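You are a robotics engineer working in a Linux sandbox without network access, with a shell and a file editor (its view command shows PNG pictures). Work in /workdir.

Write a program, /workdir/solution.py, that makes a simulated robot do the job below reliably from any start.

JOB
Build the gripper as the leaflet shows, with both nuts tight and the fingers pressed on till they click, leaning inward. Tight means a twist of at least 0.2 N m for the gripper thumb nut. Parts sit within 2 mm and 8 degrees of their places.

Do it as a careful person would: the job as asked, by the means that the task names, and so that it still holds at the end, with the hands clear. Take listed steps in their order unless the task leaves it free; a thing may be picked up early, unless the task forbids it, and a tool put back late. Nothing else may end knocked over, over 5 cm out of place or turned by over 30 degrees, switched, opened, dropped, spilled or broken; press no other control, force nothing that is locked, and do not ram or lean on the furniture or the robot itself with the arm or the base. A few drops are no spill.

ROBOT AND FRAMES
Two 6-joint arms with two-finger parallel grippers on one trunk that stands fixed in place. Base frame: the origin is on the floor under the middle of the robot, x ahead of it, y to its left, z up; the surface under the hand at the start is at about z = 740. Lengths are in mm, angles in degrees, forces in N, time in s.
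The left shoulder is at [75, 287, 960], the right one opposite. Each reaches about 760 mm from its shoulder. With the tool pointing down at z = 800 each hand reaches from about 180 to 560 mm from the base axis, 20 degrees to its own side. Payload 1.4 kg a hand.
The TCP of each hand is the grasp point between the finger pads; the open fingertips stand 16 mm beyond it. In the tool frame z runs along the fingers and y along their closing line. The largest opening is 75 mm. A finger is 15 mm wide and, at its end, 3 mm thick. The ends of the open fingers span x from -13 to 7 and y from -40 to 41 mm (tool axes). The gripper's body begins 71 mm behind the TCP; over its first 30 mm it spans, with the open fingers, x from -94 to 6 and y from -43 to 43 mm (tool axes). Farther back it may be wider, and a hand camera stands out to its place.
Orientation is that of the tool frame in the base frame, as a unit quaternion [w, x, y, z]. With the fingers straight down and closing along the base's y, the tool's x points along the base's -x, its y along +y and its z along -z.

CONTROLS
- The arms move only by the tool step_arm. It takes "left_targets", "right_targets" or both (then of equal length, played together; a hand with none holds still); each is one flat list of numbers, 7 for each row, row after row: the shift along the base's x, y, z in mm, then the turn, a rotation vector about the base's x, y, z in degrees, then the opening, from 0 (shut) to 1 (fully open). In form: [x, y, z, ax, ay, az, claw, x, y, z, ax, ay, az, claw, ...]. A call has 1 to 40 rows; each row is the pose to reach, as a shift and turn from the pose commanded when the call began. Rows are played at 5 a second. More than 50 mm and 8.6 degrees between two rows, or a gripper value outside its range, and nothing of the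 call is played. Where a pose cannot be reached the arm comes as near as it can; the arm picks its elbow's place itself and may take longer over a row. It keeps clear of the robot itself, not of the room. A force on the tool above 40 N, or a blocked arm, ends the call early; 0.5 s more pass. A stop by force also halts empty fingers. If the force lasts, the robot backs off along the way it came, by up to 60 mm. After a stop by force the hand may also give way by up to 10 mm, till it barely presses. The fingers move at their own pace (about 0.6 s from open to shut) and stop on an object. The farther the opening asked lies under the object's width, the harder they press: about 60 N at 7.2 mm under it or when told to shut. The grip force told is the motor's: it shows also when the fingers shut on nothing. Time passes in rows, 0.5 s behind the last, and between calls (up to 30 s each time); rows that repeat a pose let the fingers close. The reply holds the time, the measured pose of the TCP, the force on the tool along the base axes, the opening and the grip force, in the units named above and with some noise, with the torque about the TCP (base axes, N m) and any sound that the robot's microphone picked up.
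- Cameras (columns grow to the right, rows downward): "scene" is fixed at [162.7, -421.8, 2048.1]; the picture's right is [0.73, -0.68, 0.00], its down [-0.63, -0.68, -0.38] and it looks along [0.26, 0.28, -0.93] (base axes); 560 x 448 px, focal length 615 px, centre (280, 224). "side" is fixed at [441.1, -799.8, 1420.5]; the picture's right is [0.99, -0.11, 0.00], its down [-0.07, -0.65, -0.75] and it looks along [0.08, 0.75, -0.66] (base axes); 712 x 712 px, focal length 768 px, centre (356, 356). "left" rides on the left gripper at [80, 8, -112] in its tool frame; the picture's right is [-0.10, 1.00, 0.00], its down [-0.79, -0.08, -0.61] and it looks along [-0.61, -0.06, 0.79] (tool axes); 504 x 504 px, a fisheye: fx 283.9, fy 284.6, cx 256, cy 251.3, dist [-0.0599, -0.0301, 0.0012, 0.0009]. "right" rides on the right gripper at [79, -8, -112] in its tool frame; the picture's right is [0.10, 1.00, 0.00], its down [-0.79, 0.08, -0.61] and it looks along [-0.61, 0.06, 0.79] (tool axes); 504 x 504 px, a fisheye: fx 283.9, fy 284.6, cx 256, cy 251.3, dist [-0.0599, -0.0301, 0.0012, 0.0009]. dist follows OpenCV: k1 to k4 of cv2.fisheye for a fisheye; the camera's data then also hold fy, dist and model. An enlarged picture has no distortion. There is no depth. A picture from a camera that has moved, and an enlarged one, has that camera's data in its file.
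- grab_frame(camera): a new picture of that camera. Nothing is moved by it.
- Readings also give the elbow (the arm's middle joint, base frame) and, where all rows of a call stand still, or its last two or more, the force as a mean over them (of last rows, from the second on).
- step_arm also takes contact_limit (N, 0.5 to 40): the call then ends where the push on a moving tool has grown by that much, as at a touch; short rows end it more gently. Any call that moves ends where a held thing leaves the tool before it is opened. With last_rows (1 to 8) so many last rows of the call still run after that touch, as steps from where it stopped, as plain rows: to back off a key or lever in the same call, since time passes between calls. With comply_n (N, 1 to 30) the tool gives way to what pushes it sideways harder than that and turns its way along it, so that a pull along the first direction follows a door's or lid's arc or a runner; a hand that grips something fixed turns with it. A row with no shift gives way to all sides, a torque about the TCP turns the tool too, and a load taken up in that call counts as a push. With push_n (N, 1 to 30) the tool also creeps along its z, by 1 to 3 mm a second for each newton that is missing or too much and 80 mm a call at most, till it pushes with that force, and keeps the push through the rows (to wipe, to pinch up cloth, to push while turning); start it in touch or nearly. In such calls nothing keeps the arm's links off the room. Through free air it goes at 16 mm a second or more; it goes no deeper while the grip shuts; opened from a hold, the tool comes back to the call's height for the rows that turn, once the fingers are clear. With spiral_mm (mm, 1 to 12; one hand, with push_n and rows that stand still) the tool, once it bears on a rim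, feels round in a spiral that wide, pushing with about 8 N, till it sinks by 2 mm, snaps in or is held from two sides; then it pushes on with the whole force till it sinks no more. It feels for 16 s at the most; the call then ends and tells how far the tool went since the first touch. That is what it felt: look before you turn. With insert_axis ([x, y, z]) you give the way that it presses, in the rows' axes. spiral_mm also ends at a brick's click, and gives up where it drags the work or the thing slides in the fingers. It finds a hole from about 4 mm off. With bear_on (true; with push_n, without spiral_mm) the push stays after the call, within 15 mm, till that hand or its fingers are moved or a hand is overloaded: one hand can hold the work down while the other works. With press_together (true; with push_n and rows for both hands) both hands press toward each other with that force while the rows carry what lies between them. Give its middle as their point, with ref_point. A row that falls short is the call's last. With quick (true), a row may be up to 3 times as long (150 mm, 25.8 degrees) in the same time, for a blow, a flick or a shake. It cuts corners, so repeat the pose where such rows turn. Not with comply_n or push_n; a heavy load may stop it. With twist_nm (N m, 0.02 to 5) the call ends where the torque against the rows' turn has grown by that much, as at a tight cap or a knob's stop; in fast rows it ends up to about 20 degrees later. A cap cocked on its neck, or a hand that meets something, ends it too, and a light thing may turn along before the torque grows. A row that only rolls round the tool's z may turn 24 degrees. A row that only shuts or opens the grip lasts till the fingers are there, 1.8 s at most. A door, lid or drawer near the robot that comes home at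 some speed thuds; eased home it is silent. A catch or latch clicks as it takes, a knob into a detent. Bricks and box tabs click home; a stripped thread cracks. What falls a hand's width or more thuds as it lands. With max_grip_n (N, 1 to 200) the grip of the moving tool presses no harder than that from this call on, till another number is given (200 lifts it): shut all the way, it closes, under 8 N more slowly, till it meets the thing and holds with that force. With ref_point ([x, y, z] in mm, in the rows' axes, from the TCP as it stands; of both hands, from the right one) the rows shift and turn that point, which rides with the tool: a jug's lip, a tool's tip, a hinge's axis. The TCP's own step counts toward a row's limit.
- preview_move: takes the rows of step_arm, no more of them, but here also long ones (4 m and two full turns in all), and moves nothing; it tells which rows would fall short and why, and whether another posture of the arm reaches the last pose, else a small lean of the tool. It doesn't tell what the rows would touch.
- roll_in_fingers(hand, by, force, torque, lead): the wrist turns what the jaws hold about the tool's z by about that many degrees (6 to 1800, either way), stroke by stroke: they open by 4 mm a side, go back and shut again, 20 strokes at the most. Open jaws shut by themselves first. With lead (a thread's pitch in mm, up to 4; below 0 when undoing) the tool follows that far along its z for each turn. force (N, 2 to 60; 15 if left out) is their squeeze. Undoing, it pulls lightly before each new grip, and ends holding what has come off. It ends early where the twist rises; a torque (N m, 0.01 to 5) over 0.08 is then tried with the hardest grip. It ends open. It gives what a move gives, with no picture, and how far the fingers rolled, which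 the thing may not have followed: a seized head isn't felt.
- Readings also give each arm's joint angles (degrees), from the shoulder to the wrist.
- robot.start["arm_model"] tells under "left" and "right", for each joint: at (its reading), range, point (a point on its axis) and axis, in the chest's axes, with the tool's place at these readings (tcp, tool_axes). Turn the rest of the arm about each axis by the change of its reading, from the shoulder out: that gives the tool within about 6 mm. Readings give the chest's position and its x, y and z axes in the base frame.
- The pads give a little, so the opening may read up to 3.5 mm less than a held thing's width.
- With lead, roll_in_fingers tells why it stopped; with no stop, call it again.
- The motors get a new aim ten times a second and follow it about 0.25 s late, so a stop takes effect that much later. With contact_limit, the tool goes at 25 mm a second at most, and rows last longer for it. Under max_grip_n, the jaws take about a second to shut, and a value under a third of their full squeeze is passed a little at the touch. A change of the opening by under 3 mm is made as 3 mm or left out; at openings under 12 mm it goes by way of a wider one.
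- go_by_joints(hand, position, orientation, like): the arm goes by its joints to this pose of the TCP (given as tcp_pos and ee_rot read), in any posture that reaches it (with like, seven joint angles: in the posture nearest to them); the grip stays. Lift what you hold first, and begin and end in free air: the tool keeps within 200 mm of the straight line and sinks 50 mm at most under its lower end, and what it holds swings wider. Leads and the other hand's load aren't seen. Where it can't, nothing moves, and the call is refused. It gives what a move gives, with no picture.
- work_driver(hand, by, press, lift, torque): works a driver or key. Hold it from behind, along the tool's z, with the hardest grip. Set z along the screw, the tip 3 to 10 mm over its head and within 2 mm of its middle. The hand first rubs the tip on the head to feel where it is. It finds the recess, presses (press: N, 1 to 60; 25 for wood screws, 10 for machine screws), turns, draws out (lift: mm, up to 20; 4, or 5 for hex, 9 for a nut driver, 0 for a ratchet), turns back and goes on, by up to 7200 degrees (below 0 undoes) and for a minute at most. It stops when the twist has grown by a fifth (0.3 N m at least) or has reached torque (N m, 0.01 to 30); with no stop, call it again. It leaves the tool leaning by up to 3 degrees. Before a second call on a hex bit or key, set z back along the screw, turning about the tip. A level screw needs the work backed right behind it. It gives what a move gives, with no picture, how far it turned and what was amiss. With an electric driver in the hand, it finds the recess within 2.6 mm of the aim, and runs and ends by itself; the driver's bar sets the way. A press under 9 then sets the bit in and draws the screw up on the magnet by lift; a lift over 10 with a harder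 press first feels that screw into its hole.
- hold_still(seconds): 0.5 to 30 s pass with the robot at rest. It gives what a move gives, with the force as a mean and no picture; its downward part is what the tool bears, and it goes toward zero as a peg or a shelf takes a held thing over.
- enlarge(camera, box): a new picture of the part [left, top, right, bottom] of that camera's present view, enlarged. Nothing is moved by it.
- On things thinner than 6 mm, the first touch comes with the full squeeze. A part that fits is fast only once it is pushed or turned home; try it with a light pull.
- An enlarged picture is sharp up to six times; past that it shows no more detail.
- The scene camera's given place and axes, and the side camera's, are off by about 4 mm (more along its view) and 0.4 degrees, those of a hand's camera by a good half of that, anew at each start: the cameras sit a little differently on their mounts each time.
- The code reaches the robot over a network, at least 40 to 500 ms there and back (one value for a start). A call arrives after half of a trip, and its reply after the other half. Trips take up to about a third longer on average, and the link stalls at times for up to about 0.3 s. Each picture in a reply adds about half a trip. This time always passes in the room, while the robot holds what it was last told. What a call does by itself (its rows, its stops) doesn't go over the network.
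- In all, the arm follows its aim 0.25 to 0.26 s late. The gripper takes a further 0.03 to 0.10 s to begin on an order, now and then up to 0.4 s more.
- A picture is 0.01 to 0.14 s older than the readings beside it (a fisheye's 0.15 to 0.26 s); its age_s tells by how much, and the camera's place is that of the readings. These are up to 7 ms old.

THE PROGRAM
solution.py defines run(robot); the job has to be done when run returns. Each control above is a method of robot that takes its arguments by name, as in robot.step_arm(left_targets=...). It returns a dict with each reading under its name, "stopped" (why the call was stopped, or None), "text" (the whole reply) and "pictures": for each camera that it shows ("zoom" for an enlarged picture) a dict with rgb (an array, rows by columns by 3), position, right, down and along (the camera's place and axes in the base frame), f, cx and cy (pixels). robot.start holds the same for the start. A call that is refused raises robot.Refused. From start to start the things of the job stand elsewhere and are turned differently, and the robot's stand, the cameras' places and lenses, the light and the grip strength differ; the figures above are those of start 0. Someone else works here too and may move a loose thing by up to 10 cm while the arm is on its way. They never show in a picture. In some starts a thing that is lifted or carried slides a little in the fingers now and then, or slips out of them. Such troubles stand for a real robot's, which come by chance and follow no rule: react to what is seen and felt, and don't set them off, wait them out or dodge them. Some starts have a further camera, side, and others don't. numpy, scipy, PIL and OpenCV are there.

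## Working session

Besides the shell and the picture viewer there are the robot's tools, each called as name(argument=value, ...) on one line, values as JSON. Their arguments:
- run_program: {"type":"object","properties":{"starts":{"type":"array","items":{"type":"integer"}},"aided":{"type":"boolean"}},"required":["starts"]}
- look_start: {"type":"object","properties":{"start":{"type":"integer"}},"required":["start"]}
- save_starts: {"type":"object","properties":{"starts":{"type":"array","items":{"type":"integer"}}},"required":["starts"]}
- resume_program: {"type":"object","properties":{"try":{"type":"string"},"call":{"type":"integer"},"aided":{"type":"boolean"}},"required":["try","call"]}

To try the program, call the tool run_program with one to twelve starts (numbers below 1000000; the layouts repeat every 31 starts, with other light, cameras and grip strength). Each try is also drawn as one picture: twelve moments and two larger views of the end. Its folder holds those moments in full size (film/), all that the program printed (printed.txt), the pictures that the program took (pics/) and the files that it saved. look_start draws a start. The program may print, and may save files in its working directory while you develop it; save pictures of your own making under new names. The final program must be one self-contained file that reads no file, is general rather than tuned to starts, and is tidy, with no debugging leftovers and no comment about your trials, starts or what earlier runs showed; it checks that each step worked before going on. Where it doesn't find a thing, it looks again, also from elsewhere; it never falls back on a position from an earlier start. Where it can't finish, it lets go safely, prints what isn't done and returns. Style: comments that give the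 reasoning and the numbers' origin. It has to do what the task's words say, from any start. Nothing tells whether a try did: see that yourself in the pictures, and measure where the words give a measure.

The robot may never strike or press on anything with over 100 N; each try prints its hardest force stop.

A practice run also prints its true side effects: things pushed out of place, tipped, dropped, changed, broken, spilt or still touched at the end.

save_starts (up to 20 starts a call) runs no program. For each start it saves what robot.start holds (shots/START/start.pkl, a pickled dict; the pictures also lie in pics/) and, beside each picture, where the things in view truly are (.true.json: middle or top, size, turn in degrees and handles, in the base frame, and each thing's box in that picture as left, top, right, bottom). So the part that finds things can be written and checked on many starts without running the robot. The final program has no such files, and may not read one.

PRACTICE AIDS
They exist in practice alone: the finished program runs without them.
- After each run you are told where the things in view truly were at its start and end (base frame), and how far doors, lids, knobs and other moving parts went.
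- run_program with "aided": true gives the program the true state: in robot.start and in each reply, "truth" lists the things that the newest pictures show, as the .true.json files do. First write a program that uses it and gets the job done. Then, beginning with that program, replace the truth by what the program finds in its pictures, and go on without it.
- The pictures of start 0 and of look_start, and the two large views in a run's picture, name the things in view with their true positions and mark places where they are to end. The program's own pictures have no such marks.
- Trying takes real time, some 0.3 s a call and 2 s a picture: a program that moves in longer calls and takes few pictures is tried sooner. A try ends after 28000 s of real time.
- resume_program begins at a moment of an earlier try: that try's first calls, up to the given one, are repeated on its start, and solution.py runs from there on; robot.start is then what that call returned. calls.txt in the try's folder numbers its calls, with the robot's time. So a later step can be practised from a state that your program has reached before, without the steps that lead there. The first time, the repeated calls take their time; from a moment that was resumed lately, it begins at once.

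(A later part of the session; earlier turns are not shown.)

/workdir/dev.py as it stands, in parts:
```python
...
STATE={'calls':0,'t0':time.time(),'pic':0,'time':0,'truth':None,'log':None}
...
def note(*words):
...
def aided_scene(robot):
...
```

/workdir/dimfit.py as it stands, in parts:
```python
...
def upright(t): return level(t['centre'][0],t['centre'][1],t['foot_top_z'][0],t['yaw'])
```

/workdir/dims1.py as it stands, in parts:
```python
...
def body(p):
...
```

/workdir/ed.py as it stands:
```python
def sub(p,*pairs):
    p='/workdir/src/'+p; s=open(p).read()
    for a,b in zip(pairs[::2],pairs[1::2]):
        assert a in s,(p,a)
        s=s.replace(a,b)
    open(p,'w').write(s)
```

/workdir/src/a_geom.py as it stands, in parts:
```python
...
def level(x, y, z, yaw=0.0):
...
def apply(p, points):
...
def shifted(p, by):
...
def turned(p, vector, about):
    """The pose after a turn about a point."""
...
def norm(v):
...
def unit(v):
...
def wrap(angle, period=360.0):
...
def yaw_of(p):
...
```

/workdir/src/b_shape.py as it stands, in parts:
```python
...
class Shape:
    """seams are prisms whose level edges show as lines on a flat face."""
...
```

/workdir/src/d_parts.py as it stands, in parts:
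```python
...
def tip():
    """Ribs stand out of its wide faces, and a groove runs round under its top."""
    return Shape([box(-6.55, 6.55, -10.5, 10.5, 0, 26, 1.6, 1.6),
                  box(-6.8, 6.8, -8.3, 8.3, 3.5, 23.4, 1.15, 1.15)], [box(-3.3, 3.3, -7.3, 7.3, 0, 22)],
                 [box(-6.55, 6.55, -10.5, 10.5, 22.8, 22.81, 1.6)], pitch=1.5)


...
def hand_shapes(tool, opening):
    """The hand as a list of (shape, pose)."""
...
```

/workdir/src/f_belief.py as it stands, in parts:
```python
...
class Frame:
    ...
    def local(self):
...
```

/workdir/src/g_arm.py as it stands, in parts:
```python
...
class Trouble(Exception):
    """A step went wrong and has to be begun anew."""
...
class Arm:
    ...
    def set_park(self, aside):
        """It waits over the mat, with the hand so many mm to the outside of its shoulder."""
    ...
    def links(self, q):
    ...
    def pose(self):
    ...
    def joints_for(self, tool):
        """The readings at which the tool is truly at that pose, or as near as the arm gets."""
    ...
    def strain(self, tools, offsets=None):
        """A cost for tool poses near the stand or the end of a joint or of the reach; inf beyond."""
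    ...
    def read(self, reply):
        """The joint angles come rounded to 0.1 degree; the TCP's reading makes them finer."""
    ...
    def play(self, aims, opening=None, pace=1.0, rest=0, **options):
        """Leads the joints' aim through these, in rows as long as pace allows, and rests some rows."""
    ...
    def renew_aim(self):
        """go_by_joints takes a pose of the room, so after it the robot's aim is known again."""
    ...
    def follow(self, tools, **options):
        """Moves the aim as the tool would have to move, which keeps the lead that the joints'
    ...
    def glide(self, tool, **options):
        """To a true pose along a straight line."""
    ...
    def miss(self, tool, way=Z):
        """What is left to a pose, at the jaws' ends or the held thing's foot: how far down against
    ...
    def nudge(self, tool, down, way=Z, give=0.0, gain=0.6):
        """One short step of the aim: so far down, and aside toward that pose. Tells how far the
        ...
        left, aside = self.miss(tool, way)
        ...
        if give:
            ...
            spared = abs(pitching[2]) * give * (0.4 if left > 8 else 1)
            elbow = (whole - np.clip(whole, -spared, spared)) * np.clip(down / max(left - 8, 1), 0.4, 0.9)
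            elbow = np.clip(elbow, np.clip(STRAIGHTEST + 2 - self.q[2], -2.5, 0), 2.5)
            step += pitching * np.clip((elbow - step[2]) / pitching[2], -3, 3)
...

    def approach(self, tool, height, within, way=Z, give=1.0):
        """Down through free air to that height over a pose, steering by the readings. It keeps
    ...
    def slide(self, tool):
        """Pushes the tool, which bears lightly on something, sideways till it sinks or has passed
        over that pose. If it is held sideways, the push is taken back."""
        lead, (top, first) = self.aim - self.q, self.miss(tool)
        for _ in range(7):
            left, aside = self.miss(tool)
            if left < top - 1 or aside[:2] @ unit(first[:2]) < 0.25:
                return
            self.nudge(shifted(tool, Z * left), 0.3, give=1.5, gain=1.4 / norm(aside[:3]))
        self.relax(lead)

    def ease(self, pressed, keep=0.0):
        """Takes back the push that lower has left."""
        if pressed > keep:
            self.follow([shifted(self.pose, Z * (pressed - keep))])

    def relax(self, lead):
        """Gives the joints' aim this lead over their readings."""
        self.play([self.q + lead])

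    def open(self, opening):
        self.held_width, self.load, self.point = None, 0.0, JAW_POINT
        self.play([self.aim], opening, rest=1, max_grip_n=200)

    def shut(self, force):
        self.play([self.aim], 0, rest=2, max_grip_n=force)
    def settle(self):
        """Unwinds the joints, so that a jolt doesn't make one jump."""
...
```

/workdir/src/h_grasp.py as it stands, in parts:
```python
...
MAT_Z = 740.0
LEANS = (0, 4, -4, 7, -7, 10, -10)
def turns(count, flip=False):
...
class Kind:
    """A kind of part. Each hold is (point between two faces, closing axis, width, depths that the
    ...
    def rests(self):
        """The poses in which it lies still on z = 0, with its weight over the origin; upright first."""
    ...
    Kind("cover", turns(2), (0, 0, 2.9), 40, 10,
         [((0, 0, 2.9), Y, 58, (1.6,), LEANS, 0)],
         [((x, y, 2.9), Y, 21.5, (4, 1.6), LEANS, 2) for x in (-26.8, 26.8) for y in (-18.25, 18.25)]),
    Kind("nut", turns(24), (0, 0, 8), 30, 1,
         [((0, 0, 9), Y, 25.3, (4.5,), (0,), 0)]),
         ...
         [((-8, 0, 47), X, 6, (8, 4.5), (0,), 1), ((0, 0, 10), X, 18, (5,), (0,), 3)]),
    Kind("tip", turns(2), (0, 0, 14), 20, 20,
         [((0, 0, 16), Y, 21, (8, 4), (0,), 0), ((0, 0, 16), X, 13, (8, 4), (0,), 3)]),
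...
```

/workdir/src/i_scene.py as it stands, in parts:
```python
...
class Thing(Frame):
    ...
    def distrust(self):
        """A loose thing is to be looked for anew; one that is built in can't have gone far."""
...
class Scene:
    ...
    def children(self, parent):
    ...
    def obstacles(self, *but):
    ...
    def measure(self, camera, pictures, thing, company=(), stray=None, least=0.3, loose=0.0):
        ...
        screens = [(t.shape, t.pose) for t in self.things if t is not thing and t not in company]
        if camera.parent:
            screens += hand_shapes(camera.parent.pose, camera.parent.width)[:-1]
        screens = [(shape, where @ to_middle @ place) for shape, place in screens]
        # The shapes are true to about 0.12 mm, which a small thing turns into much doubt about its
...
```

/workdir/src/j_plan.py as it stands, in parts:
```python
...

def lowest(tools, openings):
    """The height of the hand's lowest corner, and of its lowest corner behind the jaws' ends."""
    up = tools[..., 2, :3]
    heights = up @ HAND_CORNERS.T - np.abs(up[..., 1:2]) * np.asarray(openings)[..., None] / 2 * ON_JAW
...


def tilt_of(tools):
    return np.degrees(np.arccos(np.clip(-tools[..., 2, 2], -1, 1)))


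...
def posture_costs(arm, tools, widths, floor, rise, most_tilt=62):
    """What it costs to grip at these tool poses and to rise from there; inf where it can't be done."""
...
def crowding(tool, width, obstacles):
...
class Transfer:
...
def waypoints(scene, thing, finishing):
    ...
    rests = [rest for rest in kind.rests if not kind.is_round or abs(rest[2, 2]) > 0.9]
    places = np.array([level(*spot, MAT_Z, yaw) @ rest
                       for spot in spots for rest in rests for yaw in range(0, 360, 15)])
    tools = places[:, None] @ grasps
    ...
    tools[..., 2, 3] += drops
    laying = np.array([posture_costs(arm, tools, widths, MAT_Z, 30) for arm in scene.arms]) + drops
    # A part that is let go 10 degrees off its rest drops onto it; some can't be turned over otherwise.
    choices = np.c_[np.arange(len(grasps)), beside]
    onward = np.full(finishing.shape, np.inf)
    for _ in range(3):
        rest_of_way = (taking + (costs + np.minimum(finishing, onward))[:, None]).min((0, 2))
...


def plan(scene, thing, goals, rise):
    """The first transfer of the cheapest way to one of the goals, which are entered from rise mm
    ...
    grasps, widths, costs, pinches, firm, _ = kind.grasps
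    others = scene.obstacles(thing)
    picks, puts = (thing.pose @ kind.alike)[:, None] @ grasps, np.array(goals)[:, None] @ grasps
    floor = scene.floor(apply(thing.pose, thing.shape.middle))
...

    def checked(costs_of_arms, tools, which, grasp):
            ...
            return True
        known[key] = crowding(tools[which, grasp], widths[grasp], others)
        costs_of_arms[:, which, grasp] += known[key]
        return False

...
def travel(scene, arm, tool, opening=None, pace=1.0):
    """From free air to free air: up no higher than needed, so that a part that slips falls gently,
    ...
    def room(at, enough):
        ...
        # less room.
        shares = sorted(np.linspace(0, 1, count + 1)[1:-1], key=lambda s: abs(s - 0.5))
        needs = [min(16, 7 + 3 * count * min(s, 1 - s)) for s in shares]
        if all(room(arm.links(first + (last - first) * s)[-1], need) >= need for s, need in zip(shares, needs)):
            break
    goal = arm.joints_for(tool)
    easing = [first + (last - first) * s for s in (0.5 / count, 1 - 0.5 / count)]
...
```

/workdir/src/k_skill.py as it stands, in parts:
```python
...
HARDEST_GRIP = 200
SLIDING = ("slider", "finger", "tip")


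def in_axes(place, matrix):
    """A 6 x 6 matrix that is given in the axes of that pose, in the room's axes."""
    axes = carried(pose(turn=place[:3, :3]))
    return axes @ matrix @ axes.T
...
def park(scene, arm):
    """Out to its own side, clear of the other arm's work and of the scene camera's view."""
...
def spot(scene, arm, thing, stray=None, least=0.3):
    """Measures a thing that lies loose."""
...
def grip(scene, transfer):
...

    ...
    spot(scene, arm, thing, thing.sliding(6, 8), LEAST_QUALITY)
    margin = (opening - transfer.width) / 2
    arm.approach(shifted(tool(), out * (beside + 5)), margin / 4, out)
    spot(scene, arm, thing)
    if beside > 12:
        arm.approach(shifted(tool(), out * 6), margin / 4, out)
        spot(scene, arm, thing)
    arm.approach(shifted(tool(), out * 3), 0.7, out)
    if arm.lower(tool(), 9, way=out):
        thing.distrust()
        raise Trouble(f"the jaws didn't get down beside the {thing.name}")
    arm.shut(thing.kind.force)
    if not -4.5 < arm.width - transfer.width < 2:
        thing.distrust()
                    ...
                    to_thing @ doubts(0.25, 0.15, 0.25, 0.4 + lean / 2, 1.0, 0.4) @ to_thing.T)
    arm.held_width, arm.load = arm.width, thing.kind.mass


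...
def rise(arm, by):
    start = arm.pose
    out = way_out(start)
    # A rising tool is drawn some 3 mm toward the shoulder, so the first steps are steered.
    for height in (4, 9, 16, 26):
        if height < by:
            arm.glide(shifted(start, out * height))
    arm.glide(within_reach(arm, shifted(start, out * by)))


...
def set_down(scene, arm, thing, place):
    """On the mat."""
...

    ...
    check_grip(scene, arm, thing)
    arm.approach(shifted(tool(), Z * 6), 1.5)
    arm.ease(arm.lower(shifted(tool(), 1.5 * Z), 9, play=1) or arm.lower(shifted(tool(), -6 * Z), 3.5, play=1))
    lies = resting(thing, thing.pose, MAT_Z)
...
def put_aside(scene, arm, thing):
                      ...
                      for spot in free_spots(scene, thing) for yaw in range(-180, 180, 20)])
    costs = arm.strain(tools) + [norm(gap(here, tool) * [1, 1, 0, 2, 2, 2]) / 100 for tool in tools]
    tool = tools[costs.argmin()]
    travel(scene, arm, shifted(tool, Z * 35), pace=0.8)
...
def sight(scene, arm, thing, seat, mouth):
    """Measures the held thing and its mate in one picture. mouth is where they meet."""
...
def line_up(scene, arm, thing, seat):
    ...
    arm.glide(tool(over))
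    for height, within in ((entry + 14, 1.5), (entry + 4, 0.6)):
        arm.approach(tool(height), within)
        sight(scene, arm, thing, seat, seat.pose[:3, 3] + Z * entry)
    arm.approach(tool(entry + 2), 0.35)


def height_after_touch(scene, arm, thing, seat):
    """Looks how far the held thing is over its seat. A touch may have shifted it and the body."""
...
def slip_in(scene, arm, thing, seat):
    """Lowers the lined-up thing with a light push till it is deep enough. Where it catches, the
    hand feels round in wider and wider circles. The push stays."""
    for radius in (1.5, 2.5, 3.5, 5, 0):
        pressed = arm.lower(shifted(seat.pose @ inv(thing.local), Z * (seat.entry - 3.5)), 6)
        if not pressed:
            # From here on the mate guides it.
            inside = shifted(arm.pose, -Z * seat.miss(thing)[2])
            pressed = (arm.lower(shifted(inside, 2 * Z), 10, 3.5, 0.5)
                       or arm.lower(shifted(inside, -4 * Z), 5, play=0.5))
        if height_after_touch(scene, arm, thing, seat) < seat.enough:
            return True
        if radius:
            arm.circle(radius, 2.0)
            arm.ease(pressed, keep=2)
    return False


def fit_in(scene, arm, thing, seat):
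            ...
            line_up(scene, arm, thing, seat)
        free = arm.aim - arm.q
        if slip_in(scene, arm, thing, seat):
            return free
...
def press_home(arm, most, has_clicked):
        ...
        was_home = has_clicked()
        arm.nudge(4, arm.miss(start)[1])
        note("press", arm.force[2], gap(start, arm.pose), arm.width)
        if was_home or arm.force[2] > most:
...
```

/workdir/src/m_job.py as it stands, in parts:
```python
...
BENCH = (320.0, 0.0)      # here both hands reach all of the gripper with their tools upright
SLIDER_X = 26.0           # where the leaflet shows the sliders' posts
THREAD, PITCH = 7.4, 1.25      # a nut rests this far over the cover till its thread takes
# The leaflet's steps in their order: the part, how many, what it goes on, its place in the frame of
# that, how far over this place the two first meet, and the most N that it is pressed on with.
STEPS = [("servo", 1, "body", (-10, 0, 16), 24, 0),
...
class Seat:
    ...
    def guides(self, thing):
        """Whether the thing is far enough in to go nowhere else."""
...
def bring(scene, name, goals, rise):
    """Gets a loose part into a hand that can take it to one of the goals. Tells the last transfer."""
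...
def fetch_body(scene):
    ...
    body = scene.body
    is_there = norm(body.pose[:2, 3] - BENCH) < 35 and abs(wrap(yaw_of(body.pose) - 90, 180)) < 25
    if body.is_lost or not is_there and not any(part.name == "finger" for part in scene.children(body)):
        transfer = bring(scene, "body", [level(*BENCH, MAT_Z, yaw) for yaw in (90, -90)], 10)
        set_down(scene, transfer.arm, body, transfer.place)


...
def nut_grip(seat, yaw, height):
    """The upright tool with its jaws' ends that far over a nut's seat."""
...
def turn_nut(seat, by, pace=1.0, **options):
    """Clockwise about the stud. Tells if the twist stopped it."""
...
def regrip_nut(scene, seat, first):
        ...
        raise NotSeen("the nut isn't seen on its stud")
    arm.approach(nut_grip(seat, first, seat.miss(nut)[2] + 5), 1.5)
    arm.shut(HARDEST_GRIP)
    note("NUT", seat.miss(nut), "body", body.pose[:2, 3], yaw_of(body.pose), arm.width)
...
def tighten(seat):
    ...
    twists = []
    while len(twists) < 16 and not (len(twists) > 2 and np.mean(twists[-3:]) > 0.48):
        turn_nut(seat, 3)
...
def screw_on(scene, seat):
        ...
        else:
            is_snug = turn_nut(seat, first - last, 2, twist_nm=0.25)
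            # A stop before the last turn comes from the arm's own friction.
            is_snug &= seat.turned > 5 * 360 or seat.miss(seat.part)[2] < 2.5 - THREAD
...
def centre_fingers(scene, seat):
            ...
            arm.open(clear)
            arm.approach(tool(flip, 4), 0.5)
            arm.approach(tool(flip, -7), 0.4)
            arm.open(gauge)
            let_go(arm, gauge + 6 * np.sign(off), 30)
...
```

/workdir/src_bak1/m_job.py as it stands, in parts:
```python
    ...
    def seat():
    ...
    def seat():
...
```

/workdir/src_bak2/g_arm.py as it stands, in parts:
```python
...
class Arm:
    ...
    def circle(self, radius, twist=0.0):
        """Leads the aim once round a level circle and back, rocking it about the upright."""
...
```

```bash
cd /workdir; cat > e1.py <<'EOF'
from ed import sub
sub('g_arm.py',
'''            elbow = (whole - np.clip(whole, -spared, spared)) * np.clip(down / max(left - 8, 1), 0.4, 0.9)
''','''            elbow = (whole - np.clip(whole, -spared, spared)) * np.clip(abs(down) / max(left - 8, 1), 0.4, 0.9)
''',
'''        lead, (top, first) = self.aim - self.q, self.miss(tool)
        for _ in range(7):
            left, aside = self.miss(tool)
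            if left < top - 1 or aside[:2] @ unit(first[:2]) < 0.25:
                return
''','''        lead, (top, first) = self.lead, self.miss(tool)
        for _ in range(7):
            left, aside = self.miss(tool)
            if left < top - 1 or aside[:2] @ unit(first[:2]) < 0.25:
                return
''',
'''        if pressed > keep:
            self.follow([shifted(self.pose, Z * (pressed - keep))])

    def relax(self, lead):
        """Gives the joints' aim this lead over their readings."""
        self.play([self.q + lead])
''','''        if pressed > keep:
            self.relax((self.aim + self.joints_for(shifted(self.pose, Z * (pressed - keep))) - 2 * self.q, self.wound))

    @property
    def lead(self):
        return self.aim - self.q, self.wound

    def relax(self, lead):
        """Gives the joints' aim a lead over their readings that it had before."""
        self.play([self.q + lead[0]])
        self.wound = lead[1]
''')
sub('k_skill.py',
'''    margin = (opening - transfer.width) / 2
    arm.approach(shifted(tool(), out * (beside + 5)), margin / 4, out)
    spot(scene, arm, thing)
    if beside > 12:
        arm.approach(shifted(tool(), out * 6), margin / 4, out)
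        spot(scene, arm, thing)
    arm.approach(shifted(tool(), out * 3), 0.7, out)
    if arm.lower(tool(), 9, way=out):
        thing.distrust()
        raise Trouble(f"the jaws didn't get down beside the {thing.name}")
    arm.shut(thing.kind.force)
''','''    # A pitch of the tool lowers one jaw, the more so the wider they are apart.
    margin, give = (opening - transfer.width) / 2, min(3, 70 / transfer.width)
    for height in (beside + 5, 6)[:1 + (beside > 12)]:
        arm.approach(tool(), height, margin / 4, out, give)
        spot(scene, arm, thing)
    arm.approach(tool(), 3, 0.7, out, give)
    arm.ease(arm.lower(tool(), 12, way=out, give=give))
    if arm.miss(tool(), out)[0] > 1.5:
        thing.distrust()
        raise Trouble(f"the jaws didn't get down beside the {thing.name}")
    arm.settle()
    arm.shut(thing.kind.force)
''',
'''    arm.held_width, arm.load = arm.width, thing.kind.mass
''','''    arm.held_width, arm.load, arm.point = arm.width, thing.kind.mass, thing.local[:3, 3]
''',
'''    for height in (4, 9, 16, 26):
        if height < by:
            arm.glide(shifted(start, out * height))
''','''    for height in (4, 10, 18):
        if height < by:
            tool = shifted(start, out * height)
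            arm.nudge(tool, arm.miss(tool, out)[0], out, give=1)
''',
'''    arm.approach(shifted(tool(), Z * 6), 1.5)
''','''    arm.approach(tool(), 6, 1.5)
''',
'''    for height, within in ((entry + 14, 1.5), (entry + 4, 0.6)):
        arm.approach(tool(height), within)
        sight(scene, arm, thing, seat, seat.pose[:3, 3] + Z * entry)
    arm.approach(tool(entry + 2), 0.35)
''','''    for height, within in ((16, 1.5), (7, 0.8)):
        arm.approach(tool(entry - 2), height, within)
        sight(scene, arm, thing, seat, seat.pose[:3, 3] + Z * entry)
    arm.approach(tool(entry - 2), 4.5, 0.6)
''',
'''    """Lowers the lined-up thing with a light push till it is deep enough. Where it catches, the
    hand feels round in wider and wider circles. The push stays."""
    for radius in (1.5, 2.5, 3.5, 5, 0):
        pressed = arm.lower(shifted(seat.pose @ inv(thing.local), Z * (seat.entry - 3.5)), 6)
        if not pressed:
            # From here on the mate guides it.
            inside = shifted(arm.pose, -Z * seat.miss(thing)[2])
            pressed = (arm.lower(shifted(inside, 2 * Z), 10, 3.5, 0.5)
                       or arm.lower(shifted(inside, -4 * Z), 5, play=0.5))
        if height_after_touch(scene, arm, thing, seat) < seat.enough:
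            return True
        if radius:
            arm.circle(radius, 2.0)
            arm.ease(pressed, keep=2)
    return False
''','''    """Lowers the lined-up thing with a light push till it is deep enough. Where it catches, it is
    slid to where the opening is seen, and then to places round that. The push stays."""
    for number, (x, y, yaw) in enumerate(FEELING):
        tool = turned(seat.pose, Z * yaw, seat.pose[:3, 3]) @ inv(thing.local)
        tool = shifted(tool, (tool[:3, :2] @ [x, y]) * [1, 1, 0] + Z * (seat.entry - 3.5))
        if number:
            arm.slide(tool)
        pressed = arm.lower(tool, 6 if number == 0 else 4)
        if not pressed:
            # From here on the mate guides it.
            inside = shifted(arm.pose, -Z * seat.miss(thing)[2])
            pressed = (arm.lower(shifted(inside, 2 * Z), 10, 3.5, 0.5, give=0)
                       or arm.lower(shifted(inside, -4 * Z), 5, play=0.5, give=0))
        height = height_after_touch(scene, arm, thing, seat)
        # A loose fit that jams in the jaws near its end drops home once it is let go.
        may_drop = number > 0 and not seat.push and seat.guides(thing) and height < min(10, seat.entry - 6)
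        if height < seat.enough or may_drop:
            return True
        arm.ease(pressed, keep=2)
    return False
''',
'''        free = arm.aim - arm.q
        if slip_in''','''        free = arm.lead
        if slip_in''',
'''        arm.nudge(4, arm.miss(start)[1])
''','''        arm.nudge(start, 4)
''',
'''SLIDING = ("slider", "finger", "tip")
''','''SLIDING = ("slider", "finger", "tip")
# Where a part is tried, one place after another: mm along the tool's x and y, and degrees about
# the upright. The camera looks down along x, so that is what it judges worst.
FEELING = [(0, 0, 0), (0, 0, 0), (1.5, 0, 0.5), (-1.5, 0, -0.5), (0, 1.2, -0.5), (0, -1.2, 0.5),
           (3, 0, 0), (-3, 0, 0)]
''',
'''    costs = arm.strain(tools) + [norm(gap(here, tool) * [1, 1, 0, 2, 2, 2]) / 100 for tool in tools]
''','''    costs = (arm.strain(tools) + 100 * grazes(scene, thing, tools)
             + [norm(gap(here, tool) * [1, 1, 0, 2, 2, 2]) / 100 for tool in tools])
''')
sub('m_job.py',
'''    arm.approach(nut_grip(seat, first, seat.miss(nut)[2] + 5), 1.5)
''','''    arm.approach(nut_grip(seat, first, seat.miss(nut)[2] + 5), 0, 1.5)
''',
'''            free = arm.aim - arm.q
''','''            free = arm.lead
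''',
'''            arm.approach(tool(flip, 4), 0.5)
            arm.approach(tool(flip, -7), 0.4)
''','''            arm.approach(tool(flip, -7), 11, 0.6)
            arm.approach(tool(flip, -7), 0, 0.4)
''',
'''    is_there = norm(body.pose[:2, 3] - BENCH) < 35 and abs(wrap(yaw_of(body.pose) - 90, 180)) < 25
    if body.is_lost or not is_there and not any(part.name == "finger" for part in scene.children(body)):
        transfer = bring(scene, "body", [level(*BENCH, MAT_Z, yaw) for yaw in (90, -90)], 10)
        set_down(scene, transfer.arm, body, transfer.place)
''','''    is_there = norm(body.pose[:2, 3] - BENCH) < 45 and abs(wrap(yaw_of(body.pose) - 90, 180)) < 50
    goals = [level(*BENCH, MAT_Z, yaw) for yaw in (90, -90)]
    if body.is_lost or not is_there and (not scene.children(body) or plan(scene, body, goals, 10)):
        transfer = bring(scene, "body", goals, 10)
        set_down(scene, transfer.arm, body, transfer.place)
''',
'''np.mean(twists[-3:]) > 0.48):''','''np.mean(twists[-3:]) > 0.43):''',
'''            is_snug = turn_nut(seat, first - last, 2, twist_nm=0.25)
''','''            # A stop comes 0.25 s late, so the end of the thread is neared slowly.
            fast = np.clip(FREE_TURN - seat.turned, 0, first - last)
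            is_snug = any(turn_nut(seat, by, pace, twist_nm=0.25)
                          for by, pace in ((fast, 2), (first - last - fast, 0.45)) if by > 5)
''',
'''THREAD, PITCH = 7.4, 1.25      # a nut rests this far over the cover till its thread takes
''','''THREAD, PITCH = 7.4, 1.25      # a nut rests this far over the cover till its thread takes
FREE_TURN = 360 * THREAD / PITCH - 30
''')
sub('j_plan.py',
'''def tilt_of(tools):''','''def grazes(scene, thing, tools):
    """A quick test for many tool poses: whether the hand's bulk comes near the boxes round the
    other things, which are entered in a map of heights with cells of 10 mm."""
    heights, origin = np.zeros((100, 160)), np.array([0, -800])
    for other in scene.things:
        if other is not thing and other.parent is not thing:
            corners = apply(other.pose, other.shape.corners)
            (x0, y0), (x1, y1) = (np.clip((p[:2] - origin) // 10, 0, 160).astype(int)
                                  for p in (corners.min(0) - 15, corners.max(0) + 25))
            heights[x0:x1, y0:y1] = np.maximum(heights[x0:x1, y0:y1], corners[:, 2].max() + 15)
    x, y, z = np.moveaxis(tools[..., :3, :3] @ HAND_BULK.T + tools[..., :3, 3:], -2, 0)
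    cells = [np.clip((p - first) // 10, 0, count - 1).astype(int)
             for p, first, count in zip((x, y), origin, heights.shape)]
    return (z < heights[cells[0], cells[1]]).any(-1)


def tilt_of(tools):''',
'''

def lowest(tools''','''HAND_BULK = np.array([*product((-94, -43, 8), (-50, 0, 50), (-62, -105)), *product((-26, 6), (-25, 25), [-20]),
                      *product((-94, -10), (-34, 34), (-150, -200)), *product((45, 104), (-24, 24), (-102, -137))])


def lowest(tools''',
'''    laying = np.array([posture_costs(arm, tools, widths, MAT_Z, 30) for arm in scene.arms]) + drops
''','''    laying = np.array([posture_costs(arm, tools, widths, MAT_Z, 30) for arm in scene.arms]) + drops
    is_barred = np.isfinite(np.minimum(taking, laying)).any(0)
    is_barred[is_barred] = grazes(scene, thing, tools[is_barred])
    taking[:, is_barred] = laying[:, is_barred] = np.inf
''',
'''    others = scene.obstacles(thing)
    picks''','''    picks''',
'''        known[key] = crowding(tools[which, grasp], widths[grasp], others)
''','''        others = scene.obstacles(thing, *(scene.children(thing) if tools is puts else []))
        known[key] = crowding(tools[which, grasp], widths[grasp], others)
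''',
'''    start = arm.pose
    lower, upper = sorted((start[2, 3], tool[2, 3]))
    for height in (lower, *(upper + 20 * np.arange(10))):
''','''    if arm.is_adrift:
        arm.renew_aim()
    start, least, best = arm.pose, 12.0, None
    lower, upper = sorted((start[2, 3], tool[2, 3]))
    for height in (lower, *(upper + 20 * np.arange(10))):
''',
'''        shares = sorted(np.linspace(0, 1, count + 1)[1:-1], key=lambda s: abs(s - 0.5))
        needs = [min(16, 7 + 3 * count * min(s, 1 - s)) for s in shares]
        if all(room(arm.links(first + (last - first) * s)[-1], need) >= need for s, need in zip(shares, needs)):
            break
''','''        lack = 0.0
        for share in sorted(np.linspace(0, 1, count + 1)[1:-1], key=lambda s: abs(s - 0.5)):
            need = min(16, 7 + 3 * count * min(share, 1 - share))
            lack = max(lack, need - room(arm.links(first + (last - first) * share)[-1], need))
            if lack > least:
                break
        else:
            least, best = max(lack - 1, 0), (first, last, count)
        if lack == 0:
            break
    first, last, count = best or (first, last, count)
''')
sub('h_grasp.py',
'''         [((0, 0, 2.9), Y, 58, (1.6,), LEANS, 0)],
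         [((x, y, 2.9), Y, 21.5, (4, 1.6), LEANS, 2) for x in (-26.8, 26.8) for y in (-18.25, 18.25)]),
''','''         [((0, 0, 2.9), Y, 58, (1.6,), LEANS[:3], 0)],
         [((0, 0, 2.9), Y, 58, (1.6,), LEANS[3:], 0)]
         + [((x, y, 2.9), Y, 21.5, (4, 1.6), LEANS, 2) for x in (-26.8, 26.8) for y in (-18.25, 18.25)]),
''',
'''Kind("tip", turns(2), (0, 0, 14), 20, 20,''','''Kind("tip", turns(2), (0, 0, 14), 40, 20,''')
sub('d_parts.py',
'''    """Ribs stand out of its wide faces, and a groove runs round under its top."""
    return Shape([box(-6.55, 6.55, -10.5, 10.5, 0, 26, 1.6, 1.6),
                  box(-6.8, 6.8, -8.3, 8.3, 3.5, 23.4, 1.15, 1.15)], [box(-3.3, 3.3, -7.3, 7.3, 0, 22)],
''','''    """A groove runs round under its top."""
    return Shape([box(-6.55, 6.55, -10.5, 10.5, 0, 26, 1.6, 1.6)], [box(-3.3, 3.3, -7.3, 7.3, 0, 22)],
''')
sub('i_scene.py',
'''        if camera.parent:
            screens += hand_shapes(camera.parent.pose, camera.parent.width)[:-1]
''','''        arm = camera.parent
        if arm:
            # Squeezed pads give, so the jaws then stand wider apart than they read.
            screens += hand_shapes(arm.pose, arm.width + 3 * bool(arm.held_width))[:-1]
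''')
EOF
python e1.py && python -c "import dev" && cat t13.py | head -40; cat src/l_find.py | grep -n "approach\|lower\|nudge\|circle\|relax"
```

```text
import sys,picmap
from dev import *
from mont import montage
def tipv(ribs,seam=True):
    return Shape([box(-6.55,6.55,-10.5,10.5,0,26,1.6,1.6)]+[box(-6.8,6.8,-8.3,8.3,3.5,23.4,1.15,1.15)]*ribs,[box(-3.3,3.3,-7.3,7.3,0,22)],[box(-6.55,6.55,-10.5,10.5,22.8,22.81,1.6)]*seam,pitch=1.5)
run,ck=sys.argv[1],int(sys.argv[2]); calls=[int(c) for c in sys.argv[3:]]
sc=restore(None,run,ck); arm=[a for a in sc.arms if sc.children(a)][0]; t=sc.children(arm)[0]; m=picmap.files(run)
where=inv(arm.camera.pose)@t.pose; ims=[]; print(arm.width,t.local[:3,3])
for name,shape,extra in (('old',tipv(1),0),('open',tipv(1),3),('norib',tipv(0),3),('plain',tipv(0,0),3)):
    screens=[(s,inv(arm.camera.pose)@p) for s,p in hand_shapes(arm.pose,arm.width+extra)[:-1]]
    for c in calls:
        pic=Picture(picmap.data(m[c]))
        D=t.in_own_axes(in_axes(arm.pose,doubts(2,0.1,2,0.4,4,0.4)),arm.pose[:3,3])+doubts(.12,.12,.12,.3,.3,.3)
        f=locate([pic],where,[(shape,np.eye(4))],screens,D,np.zeros(3))
        loc=inv(arm.pose)@arm.camera.pose@f.where
        print(name,c,'q %.2f n %d'%(f.quality,f.count),gap(t.local,loc))
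        if c==calls[1]:
            im=cv2.cvtColor(pic.rgb,cv2.COLOR_RGB2BGR); im=cv2.resize(im,None,fx=2,fy=2,interpolation=cv2.INTER_CUBIC); e=Edges(pic,f.where,[(shape,np.eye(4))],screens); px,_=e.project(f.where)
            for p in px: cv2.circle(im,tuple(int(v*2+0.5) for v in p),2,(0,255,0),-1)
            c0=(px.mean(0)*2).astype(int); r=int(np.ptp(px,axis=0).max()*1.5); im=cv2.getRectSubPix(im,(2*r,2*r),tuple(map(float,c0))); im=cv2.resize(im,(500,500)); cv2.putText(im,name,(5,25),0,0.9,(0,255,255),2); ims.append(im)
montage(ims,4,'pics/m.png',0.8)
```

```bash
cd /workdir; python - <<'EOF'
from ed import sub
sub('j_plan.py','''    places = np.array([level(*spot, MAT_Z, yaw) @ rest
''','''    rests = rests[:1] if scene.children(thing) else rests
    places = np.array([level(*spot, MAT_Z, yaw) @ rest
''')
EOF
cat > solution.py <<'EOF'
import sys; sys.path.insert(0,'/workdir')
from dev import *
@guarded
def run(robot):
    sc=aided_scene(robot); L,R=sc.arms
    for a in sc.arms: a.set_park(120)
    park(sc,R); park(sc,L)
    rng=np.random.default_rng(STATE['calls']+int(abs(robot.start['left_tcp_pos'][0])))
    for arm in (L,R):
        for k in range(6):
            while True:
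                x,y=((320,0),(320,60),(320,-60),(500,300*arm.side),(560,200*arm.side),(600,330*arm.side))[k]
                tool=pose((x+rng.uniform(-20,20),y+rng.uniform(-20,20),(830 if k<3 else 850)),rot(Z*rng.uniform(-180,180))@rot(Y*180))
                if k>=4: tool=turned(tool,-Y*15,tool[:3,3])
                if max(arm.strain(tool),arm.strain(shifted(tool,Z*30)))<3: break
            travel(sc,arm,shifted(tool,Z*30+X*rng.uniform(-4,4)+Y*rng.uniform(-4,4)),30)
            c0=STATE['calls']
            arm.approach(tool,16,1.5); t1=shifted(tool,rng.normal(0,0.6,3)*[1,1,0]); c1=STATE['calls']; e1=arm.miss(tool)
            arm.approach(t1,7,0.8); t2=shifted(t1,rng.normal(0,0.3,3)*[1,1,0]); c2=STATE['calls']; e2=arm.miss(t1)
            arm.approach(t2,4.5,0.6); c3=STATE['calls']; e3=arm.miss(t2)
            p=arm.lower(shifted(t2,Z*1.5),6); e4=arm.miss(t2); c4=STATE['calls']
            p2=arm.lower(shifted(t2,-Z*1.5),6); e5=arm.miss(t2)
            note('RES',arm.hand,k,'calls',c1-c0,c2-c1,c3-c2,c4-c3,STATE['calls']-c4,'pressed',p,p2,*[np.r_[e[0],e[1][:2]] for e in (e1,e2,e3,e4,e5)],gap(t2,arm.pose)[3:])
            s=arm.pose; arm.settle(); g=[gap(s,arm.pose)[:3]]
            for h in (4,10,18):
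                t=shifted(s,Z*h); arm.nudge(t,arm.miss(t)[0],give=1); g.append(gap(s,arm.pose)[:3])
            note('RISE',*g)
        park(sc,arm)
EOF
```

```text
(no output)
```

run_program(starts=[0], aided=true)

```text
start 0: the program ran to its end; ended at 277 s after 233 calls; force stops 0; side effects: none; picture: runs/027_start0/film.png
truly, at the start (base frame, mm): gripper body middle [520.0, -96.0, 784.0], turned -83.0 degrees; servo motor middle [548.0, 89.0, 770.0], turned -91.0 degrees; guide frame middle [622.0, 153.0, 752.0], turned -91.0 degrees; brass pinion middle [530.0, 170.0, 749.0], turned 75.0 degrees; slotted cover middle [622.0, -345.0, 755.0], turned -90.0 degrees; brass spacer middle [551.0, 234.0, 750.0], turned -91.0 degrees; toothed slider middle [484.0, 177.0, 759.0], turned -91.0 degrees; rubber fingertip middle [474.0, -381.0, 757.0], turned -96.0 degrees; brass spacer middle [483.0, 236.0, 750.0], turned -91.0 degrees; toothed slider middle [482.0, 89.0, 759.0], turned -91.0 degrees; rubber fingertip middle [542.0, -350.0, 757.0], turned 145.0 degrees; gripper thumb nut middle [519.0, -390.0, 751.0], turned 5.0 degrees; gripper finger middle [545.0, -277.0, 772.0], turned -90.0 degrees; gripper thumb nut middle [531.0, -434.0, 751.0], turned 12.0 degrees; gripper finger middle [480.0, -266.0, 754.0], turned 22.0 degrees; gripper drive tray middle [555.0, 154.0, 746.0], turned -91.0 degrees
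truly, at the end (base frame, mm): gripper body middle [520.0, -96.0, 784.0], turned -83.0 degrees; servo motor middle [548.0, 89.0, 770.0], turned -91.0 degrees; guide frame middle [622.0, 153.0, 752.0], turned -91.0 degrees; brass pinion middle [530.0, 170.0, 749.0], turned 75.0 degrees; slotted cover middle [622.0, -345.0, 755.0], turned -90.0 degrees; brass spacer middle [551.0, 234.0, 750.0], turned -91.0 degrees; toothed slider middle [484.0, 177.0, 759.0], turned -91.0 degrees; rubber fingertip middle [474.0, -381.0, 757.0], turned -96.0 degrees; brass spacer middle [483.0, 236.0, 750.0], turned -91.0 degrees; toothed slider middle [482.0, 89.0, 759.0], turned -91.0 degrees; rubber fingertip middle [542.0, -350.0, 757.0], turned 145.0 degrees; gripper thumb nut middle [519.0, -390.0, 751.0], turned 5.0 degrees; gripper finger middle [545.0, -277.0, 772.0], turned -90.0 degrees; gripper thumb nut middle [531.0, -434.0, 751.0], turned 12.0 degrees; gripper finger middle [480.0, -266.0, 754.0], turned 22.0 degrees; gripper finger tray middle [550.0, -345.0, 746.0], turned -90.0 degrees
calls 233 real 205 cpu 3
```

```bash
cd /workdir; grep -E "RES|RISE|EXC|TEXT|STOP" runs/027_start0/log.txt | cut -d' ' -f4- | cut -c1-260
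```

```text
RES left 0 calls 4 3 0 4 2 pressed 0.00 0.00 [14.93 -1.09 -0.75] [4.20 0.44 -0.17] [4.20 0.40 0.16] [0.38 0.30 -0.39] [-3.30 0.66 -1.38] [0.32 0.23 0.09]
RISE [-0.09 0.02 0.93] [-0.00 -0.34 2.33] [0.81 -1.60 8.62] [0.41 1.18 17.27]
RES left 1 calls 3 3 2 3 1 pressed 0.00 0.00 [15.77 0.19 0.03] [6.50 0.49 0.27] [3.40 -0.34 -0.44] [0.09 -0.46 0.50] [-2.51 0.43 -0.37] [-0.06 -0.15 0.06]
RISE [0.30 1.23 0.64] [0.39 -0.24 1.45] [-0.08 0.17 9.34] [1.43 -0.77 20.06]
RES left 2 calls 3 2 5 1 3 pressed 0.00 0.00 [16.92 0.39 -0.20] [7.38 -0.20 0.43] [2.50 1.15 -1.04] [1.12 0.39 -0.00] [-1.17 -0.47 0.20] [-0.17 -0.10 -0.13]
RISE [0.13 -0.73 0.35] [-0.98 0.21 0.77] [0.11 0.66 9.62] [-0.27 0.37 17.31]
RES left 3 calls 3 8 2 3 1 pressed 0.00 0.00 [16.64 0.10 -0.30] [4.28 -1.72 0.92] [2.60 -0.17 0.36] [0.74 0.96 0.13] [-1.99 -0.50 0.04] [0.10 -0.08 0.08]
RISE [-0.68 0.79 1.71] [-0.21 -0.03 2.89] [0.68 -0.39 8.38] [0.57 -0.00 19.17]
RES left 4 calls 3 6 5 1 3 pressed 0.00 0.00 [16.72 -0.60 0.37] [5.55 0.80 -0.27] [5.05 -0.79 0.11] [1.38 2.20 -0.67] [-3.63 1.31 -0.18] [-0.04 0.49 -0.02]
RISE [1.52 0.06 0.89] [1.55 -0.50 2.20] [-0.73 0.12 5.71] [1.61 0.70 21.68]
RES left 5 calls 3 4 3 3 2 pressed 0.00 0.00 [16.76 -0.64 0.31] [6.25 0.27 0.25] [4.41 -0.42 -0.07] [0.36 1.67 -0.17] [-1.17 0.55 -0.17] [0.05 0.08 0.08]
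RISE [1.08 0.09 1.06] [-0.31 0.04 1.29] [-1.85 0.41 4.59] [-0.98 0.33 17.17]
RES right 0 calls 4 5 0 3 2 pressed 0.00 0.00 [15.43 -0.85 0.92] [4.18 0.29 0.08] [4.18 0.18 0.50] [1.36 -1.02 0.33] [-1.40 -0.59 0.51] [0.19 -0.24 -0.13]
RISE [-0.60 0.03 0.59] [0.66 0.21 2.19] [0.27 2.11 9.70] [0.66 -0.42 16.92]
RES right 1 calls 3 5 1 4 1 pressed 0.00 0.00 [16.70 -0.29 -0.66] [5.81 0.52 0.30] [4.30 -0.02 0.29] [0.59 -0.47 -0.25] [-3.64 1.14 0.44] [-0.29 0.26 0.24]
RISE [0.90 -1.22 0.01] [0.18 -0.30 0.65] [0.80 -0.89 9.00] [-0.50 0.30 16.85]
RES right 2 calls 3 3 5 0 4 pressed 0.00 0.00 [15.14 -0.28 -0.35] [7.88 -0.47 0.12] [1.08 -0.37 -0.62] [1.08 -0.37 -0.62] [-1.61 -0.98 -0.30] [0.16 -0.25 0.09]
RISE [-0.97 -0.05 0.51] [-0.35 -0.61 1.46] [-0.69 -1.35 8.61] [1.22 0.80 18.81]
RES right 3 calls 4 3 1 3 1 pressed 0.00 0.00 [13.72 0.87 -0.27] [4.74 0.63 0.20] [4.73 0.19 0.04] [0.38 1.02 -0.55] [-1.80 1.40 0.25] [-0.30 0.26 -0.15]
RISE [1.12 0.68 2.37] [2.09 -0.38 3.87] [2.09 -0.08 6.62] [1.12 -0.07 20.23]
RES right 4 calls 2 3 3 2 2 pressed 0.00 0.00 [16.36 0.74 0.27] [6.20 0.55 -0.24] [4.69 -0.02 0.19] [1.90 0.44 0.29] [-1.23 1.18 0.24] [-0.07 0.38 -0.02]
RISE [0.65 -0.18 0.70] [-0.32 0.01 1.41] [0.49 -0.01 8.93] [0.74 0.38 19.89]
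RES right 5 calls 4 1 3 4 1 pressed 0.00 0.00 [11.39 0.60 -0.41] [7.41 -0.09 0.21] [5.12 0.28 0.34] [-0.31 0.38 0.01] [-2.26 0.84 0.11] [-0.06 0.31 -0.11]
RISE [1.58 -0.63 2.42] [1.41 0.48 2.82] [-2.82 -0.54 3.53] [-0.29 1.69 19.45]
```

```bash
cd /workdir; cat an13.py; python an13.py 027_start0 45 90 | cut -c1-200
```

```text
import numpy as np,sys
np.set_printoptions(precision=2,suppress=True,linewidth=200)
d=np.loadtxt('runs/%s/joints.txt'%sys.argv[1]); a,b=int(sys.argv[2]),int(sys.argv[3])
last={}
for r in d:
    q,aim=r[3:9],r[9:15]; s=r[1]
    if s in last and a<=r[0]<=b: print(int(r[0]),'dt %.1f'%(r[2]-last[s][2]),'dq',q-last[s][0],'daim',aim-last[s][1],'lead',aim-q)
    last[s]=(q,aim,r[2])
45 dt 0.9 dq [0. 0. 0. 0. 0. 0.] daim [-0.01  0.    0.   -0.08  0.   -0.01] lead [ 0.19  0.61  0.25 -0.19 -0.09  0.39]
46 dt 0.9 dq [0. 0. 0. 0. 0. 0.] daim [-0.01 -0.    0.   -0.08  0.   -0.01] lead [ 0.18  0.61  0.25 -0.27 -0.09  0.38]
47 dt 0.9 dq [ 0.01  0.01  0.01 -0.   -0.    0.  ] daim [-0.01  0.    0.   -0.08  0.   -0.01] lead [ 0.16  0.6   0.24 -0.34 -0.09  0.37]
48 dt 0.9 dq [-0.01  0.21 -0.01  0.09 -0.04 -0.  ] daim [-0.02 -0.    0.   -0.09  0.   -0.02] lead [ 0.16  0.39  0.25 -0.52 -0.05  0.36]
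49 dt 0.9 dq [ 0.04  0.25 -0.14 -0.27  0.09 -0.03] daim [-0.02  0.2   0.   -0.32  0.   -0.02] lead [ 0.1   0.34  0.39 -0.57 -0.13  0.37]
50 dt 0.9 dq [-0.02  0.05 -0.02 -0.1  -0.02  0.03] daim [-0.02  0.2   0.   -0.14  0.   -0.02] lead [ 0.09  0.48  0.4  -0.61 -0.11  0.31]
51 dt 0.9 dq [-0.03 -0.    0.09 -0.42 -0.02 -0.01] daim [-0.02  0.2   0.   -0.08  0.   -0.02] lead [ 0.1   0.69  0.31 -0.28 -0.09  0.3 ]
52 dt 0.9 dq [-0.07  0.23 -0.03  0.16 -0.07 -0.02] daim [-0.    0.2   0.    0.54  0.   -0.  ] lead [ 0.17  0.65  0.34  0.1  -0.02  0.32]
53 dt 0.9 dq [ 0.09 -0.07  0.01 -0.15  0.12  0.03] daim [ 0.09 -0.98 -0.3  -0.33  0.14 -0.03] lead [ 0.17 -0.26  0.03 -0.09  0.01  0.27]
54 dt 0.9 dq [ 0.04 -0.05 -0.    0.38  0.01  0.08] daim [-0.02 -0.81  0.    0.7   0.   -0.02] lead [ 0.11 -1.02  0.03  0.23  0.    0.16]
55 dt 0.8 dq [-0.14 -1.18 -0.    0.55  0.   -0.12] daim [-0.16 -1.23  0.    0.59  0.   -0.2 ] lead [ 0.1  -1.06  0.03  0.28  0.    0.09]
56 dt 0.9 dq [ 0.02 -0.99 -0.05  0.55 -0.1   0.01] daim [ 0.03 -1.12  0.    0.56 -0.18  0.03] lead [ 0.1  -1.19  0.09  0.29 -0.08  0.11]
57 dt 5.6 dq [ -50.59   10.92  -28.54   18.22    0.19 -114.9 ] daim [ -50.94   12.35  -27.99   17.64    0.08 -115.48] lead [-0.24  0.24  0.64 -0.29 -0.19 -0.47]
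58 dt 0.9 dq [ 0.03  0.07  2.26 -2.02 -0.06  0.01] daim [ 0.27 -1.67  2.9  -2.66 -0.    0.43] lead [-0.01 -1.5   1.28 -0.93 -0.14 -0.05]
59 dt 0.9 dq [ 0.09  0.1   1.11 -1.17  0.05  0.05] daim [ 0.04 -0.19  1.59 -1.59  0.    0.04] lead [-0.05 -1.79  1.76 -1.35 -0.18 -0.06]
60 dt 0.9 dq [-0.04 -0.8   1.84 -1.64 -0.01  0.03] daim [ 0.   -0.3   1.   -0.97  0.    0.  ] lead [-0.01 -1.29  0.93 -0.67 -0.17 -0.09]
61 dt 0.9 dq [-0.11  0.16  1.18 -1.28 -0.05 -0.11] daim [-0.23  1.83  0.5  -0.75 -0.01 -0.39] lead [-0.14  0.39  0.25 -0.14 -0.14 -0.38]
62 dt 0.9 dq [ 0.01 -0.03  0.31 -0.09  0.06 -0.16] daim [ 0.02  0.32  0.   -0.16 -0.    0.02] lead [-0.12  0.73 -0.06 -0.21 -0.2  -0.2 ]
63 dt 0.9 dq [ 0.09  0.16 -0.1  -0.02 -0.08  0.05] daim [ 0.22  0.23  0.   -0.25 -0.    0.38] lead [ 0.    0.81  0.04 -0.44 -0.12  0.13]
64 dt 0.9 dq [-0.11  0.33  0.02  0.   -0.01 -0.06] daim [-0.23  0.15  0.   -0.18 -0.   -0.39] lead [-0.12  0.62  0.02 -0.62 -0.11 -0.2 ]
65 dt 0.9 dq [ 0.01  0.07 -0.06 -0.06  0.03  0.01] daim [ 0.03 -0.02  0.   -0.21  0.    0.03] lead [-0.1   0.54  0.08 -0.77 -0.14 -0.18]
66 dt 0.9 dq [ 0.16  0.31 -0.57  0.01  0.08  0.06] daim [ 0.2  -0.01  0.   -0.16  0.    0.36] lead [-0.05  0.22  0.65 -0.93 -0.21  0.12]
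67 dt 0.9 dq [-0.16  0.03  0.63 -0.23 -0.   -0.06] daim [-0.24  0.01  0.    0.54 -0.   -0.4 ] lead [-0.13  0.19  0.02 -0.16 -0.22 -0.22]
68 dt 0.8 dq [ 0.15  0.02 -0.54 -0.1  -0.12  0.11] daim [ 0.25 -0.01  0.   -0.6   0.    0.41] lead [-0.03  0.16  0.56 -0.65 -0.1   0.08]
69 dt 1.0 dq [-0.02  0.04  0.1  -0.02  0.02 -0.01] daim [-0.03  0.02  0.    0.69 -0.   -0.03] lead [-0.04  0.15  0.45  0.06 -0.12  0.06]
70 dt 1.0 dq [ 0.04  0.05  0.19  0.09  0.04 -0.04] daim [-0.01  0.02  0.    0.2  -0.   -0.02] lead [-0.09  0.11  0.27  0.18 -0.16  0.08]
71 dt 0.8 dq [-0.09 -0.06  0.12 -0.09 -0.05  0.02] daim [-0.03  0.19  0.   -0.51  0.   -0.03] lead [-0.03  0.36  0.15 -0.25 -0.11  0.04]
72 dt 0.9 dq [ 0.03  0.16 -0.29 -0.07  0.02 -0.03] daim [ 0.01  0.19  0.   -0.08  0.    0.01] lead [-0.05  0.4   0.44 -0.26 -0.13  0.07]
73 dt 0.9 dq [ 0.01  0.07  0.33  0.16 -0.01  0.05] daim [-0.    0.2   0.    0.54 -0.   -0.  ] lead [-0.06  0.53  0.11  0.12 -0.12  0.02]
74 dt 1.1 dq [-0.01  0.39 -0.12 -0.39  0.01 -0.01] daim [-0.01  0.18  0.   -0.66  0.   -0.01] lead [-0.06  0.32  0.24 -0.15 -0.13  0.02]
75 dt 0.9 dq [-0.09 -0.13 -0.13  0.36  0.   -0.04] daim [-0.04 -0.98 -0.3   0.33  0.07 -0.16] lead [-0.01 -0.52  0.07 -0.18 -0.06 -0.11]
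76 dt 0.9 dq [ 0.08 -0.02 -0.25  0.17 -0.06 -0.01] daim [ 0.17 -0.62  0.    0.16  0.    0.29] lead [ 0.08 -1.12  0.32 -0.19  0.    0.19]
77 dt 0.9 dq [ 0.06 -0.68 -0.06  0.15  0.04  0.02] daim [-0.   -0.9   0.    0.41  0.   -0.  ] lead [ 0.02 -1.34  0.37  0.07 -0.04  0.17]
78 dt 0.9 dq [-0.05 -1.52  0.26  0.37  0.    0.03] daim [-0.03 -1.21  0.    0.68 -0.   -0.03] lead [ 0.04 -1.03  0.12  0.38 -0.04  0.11]
79 dt 3.6 dq [ 16.5   -6.37  11.36 -16.56   4.08 -24.89] daim [ 16.69  -6.12  11.19 -17.27   4.57 -25.58] lead [ 0.22 -0.78 -0.05 -0.33  0.45 -0.57]
80 dt 0.8 dq [-0.21  0.08  1.32 -2.37  0.14 -0.5 ] daim [-0.43  1.35  0.92 -1.82  0.03 -0.39] lead [ 0.    0.49 -0.44  0.22  0.34 -0.47]
81 dt 1.0 dq [-0.14 -0.07 -0.04  0.02 -0.12 -0.39] daim [-0.09 -1.4   0.37 -0.63 -0.23 -0.14] lead [ 0.05 -0.84 -0.03 -0.44  0.22 -0.22]
82 dt 0.8 dq [ 0.04 -0.24  0.81 -1.33  0.14  0.06] daim [-0.02 -0.03  0.47 -0.73 -0.   -0.02] lead [-0.01 -0.63 -0.37  0.16  0.08 -0.29]
83 dt 0.9 dq [ 0.07  0.09  0.48 -0.92 -0.02 -0.01] daim [-0.04  1.4   1.3  -1.36  0.   -0.04] lead [-0.12  0.67  0.45 -0.28  0.09 -0.32]
84 dt 0.9 dq [-0.07  0.01  1.74 -1.26 -0.01  0.02] daim [-0.08  0.04  1.01 -0.81 -0.01 -0.09] lead [-0.13  0.7  -0.28  0.18  0.09 -0.43]
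85 dt 0.9 dq [-0.05 -0.01  0.01  0.01 -0.01 -0.02] daim [-0.04  0.01  0.   -0.11  0.01 -0.05] lead [-0.12  0.72 -0.29  0.06  0.11 -0.46]
86 dt 0.9 dq [ 0.01  0.03  0.01 -0.01 -0.    0.01] daim [-0.01  0.01  0.   -0.12  0.02 -0.02] lead [-0.15  0.71 -0.3  -0.05  0.14 -0.48]
87 dt 0.9 dq [-0.02  0.03 -0.   -0.03  0.04 -0.05] daim [-0.02  0.01  0.   -0.13  0.02 -0.02] lead [-0.15  0.69 -0.3  -0.15  0.12 -0.46]
88 dt 0.9 dq [-0.01  0.01  0.   -0.    0.   -0.  ] daim [-0.    0.01  0.   -0.12  0.   -0.01] lead [-0.14  0.69 -0.3  -0.26  0.12 -0.46]
89 dt 0.9 dq [ 0.02  0.24 -0.34 -0.01 -0.02  0.04] daim [-0.01  0.13  0.   -0.16  0.   -0.01] lead [-0.17  0.59  0.03 -0.42  0.13 -0.51]
90 dt 0.9 dq [-0.01  0.02 -0.01 -0.03  0.02 -0.35] daim [-0.02  0.08  0.    0.48  0.01 -0.02] lead [-0.18  0.66  0.04  0.09  0.13 -0.18]
```

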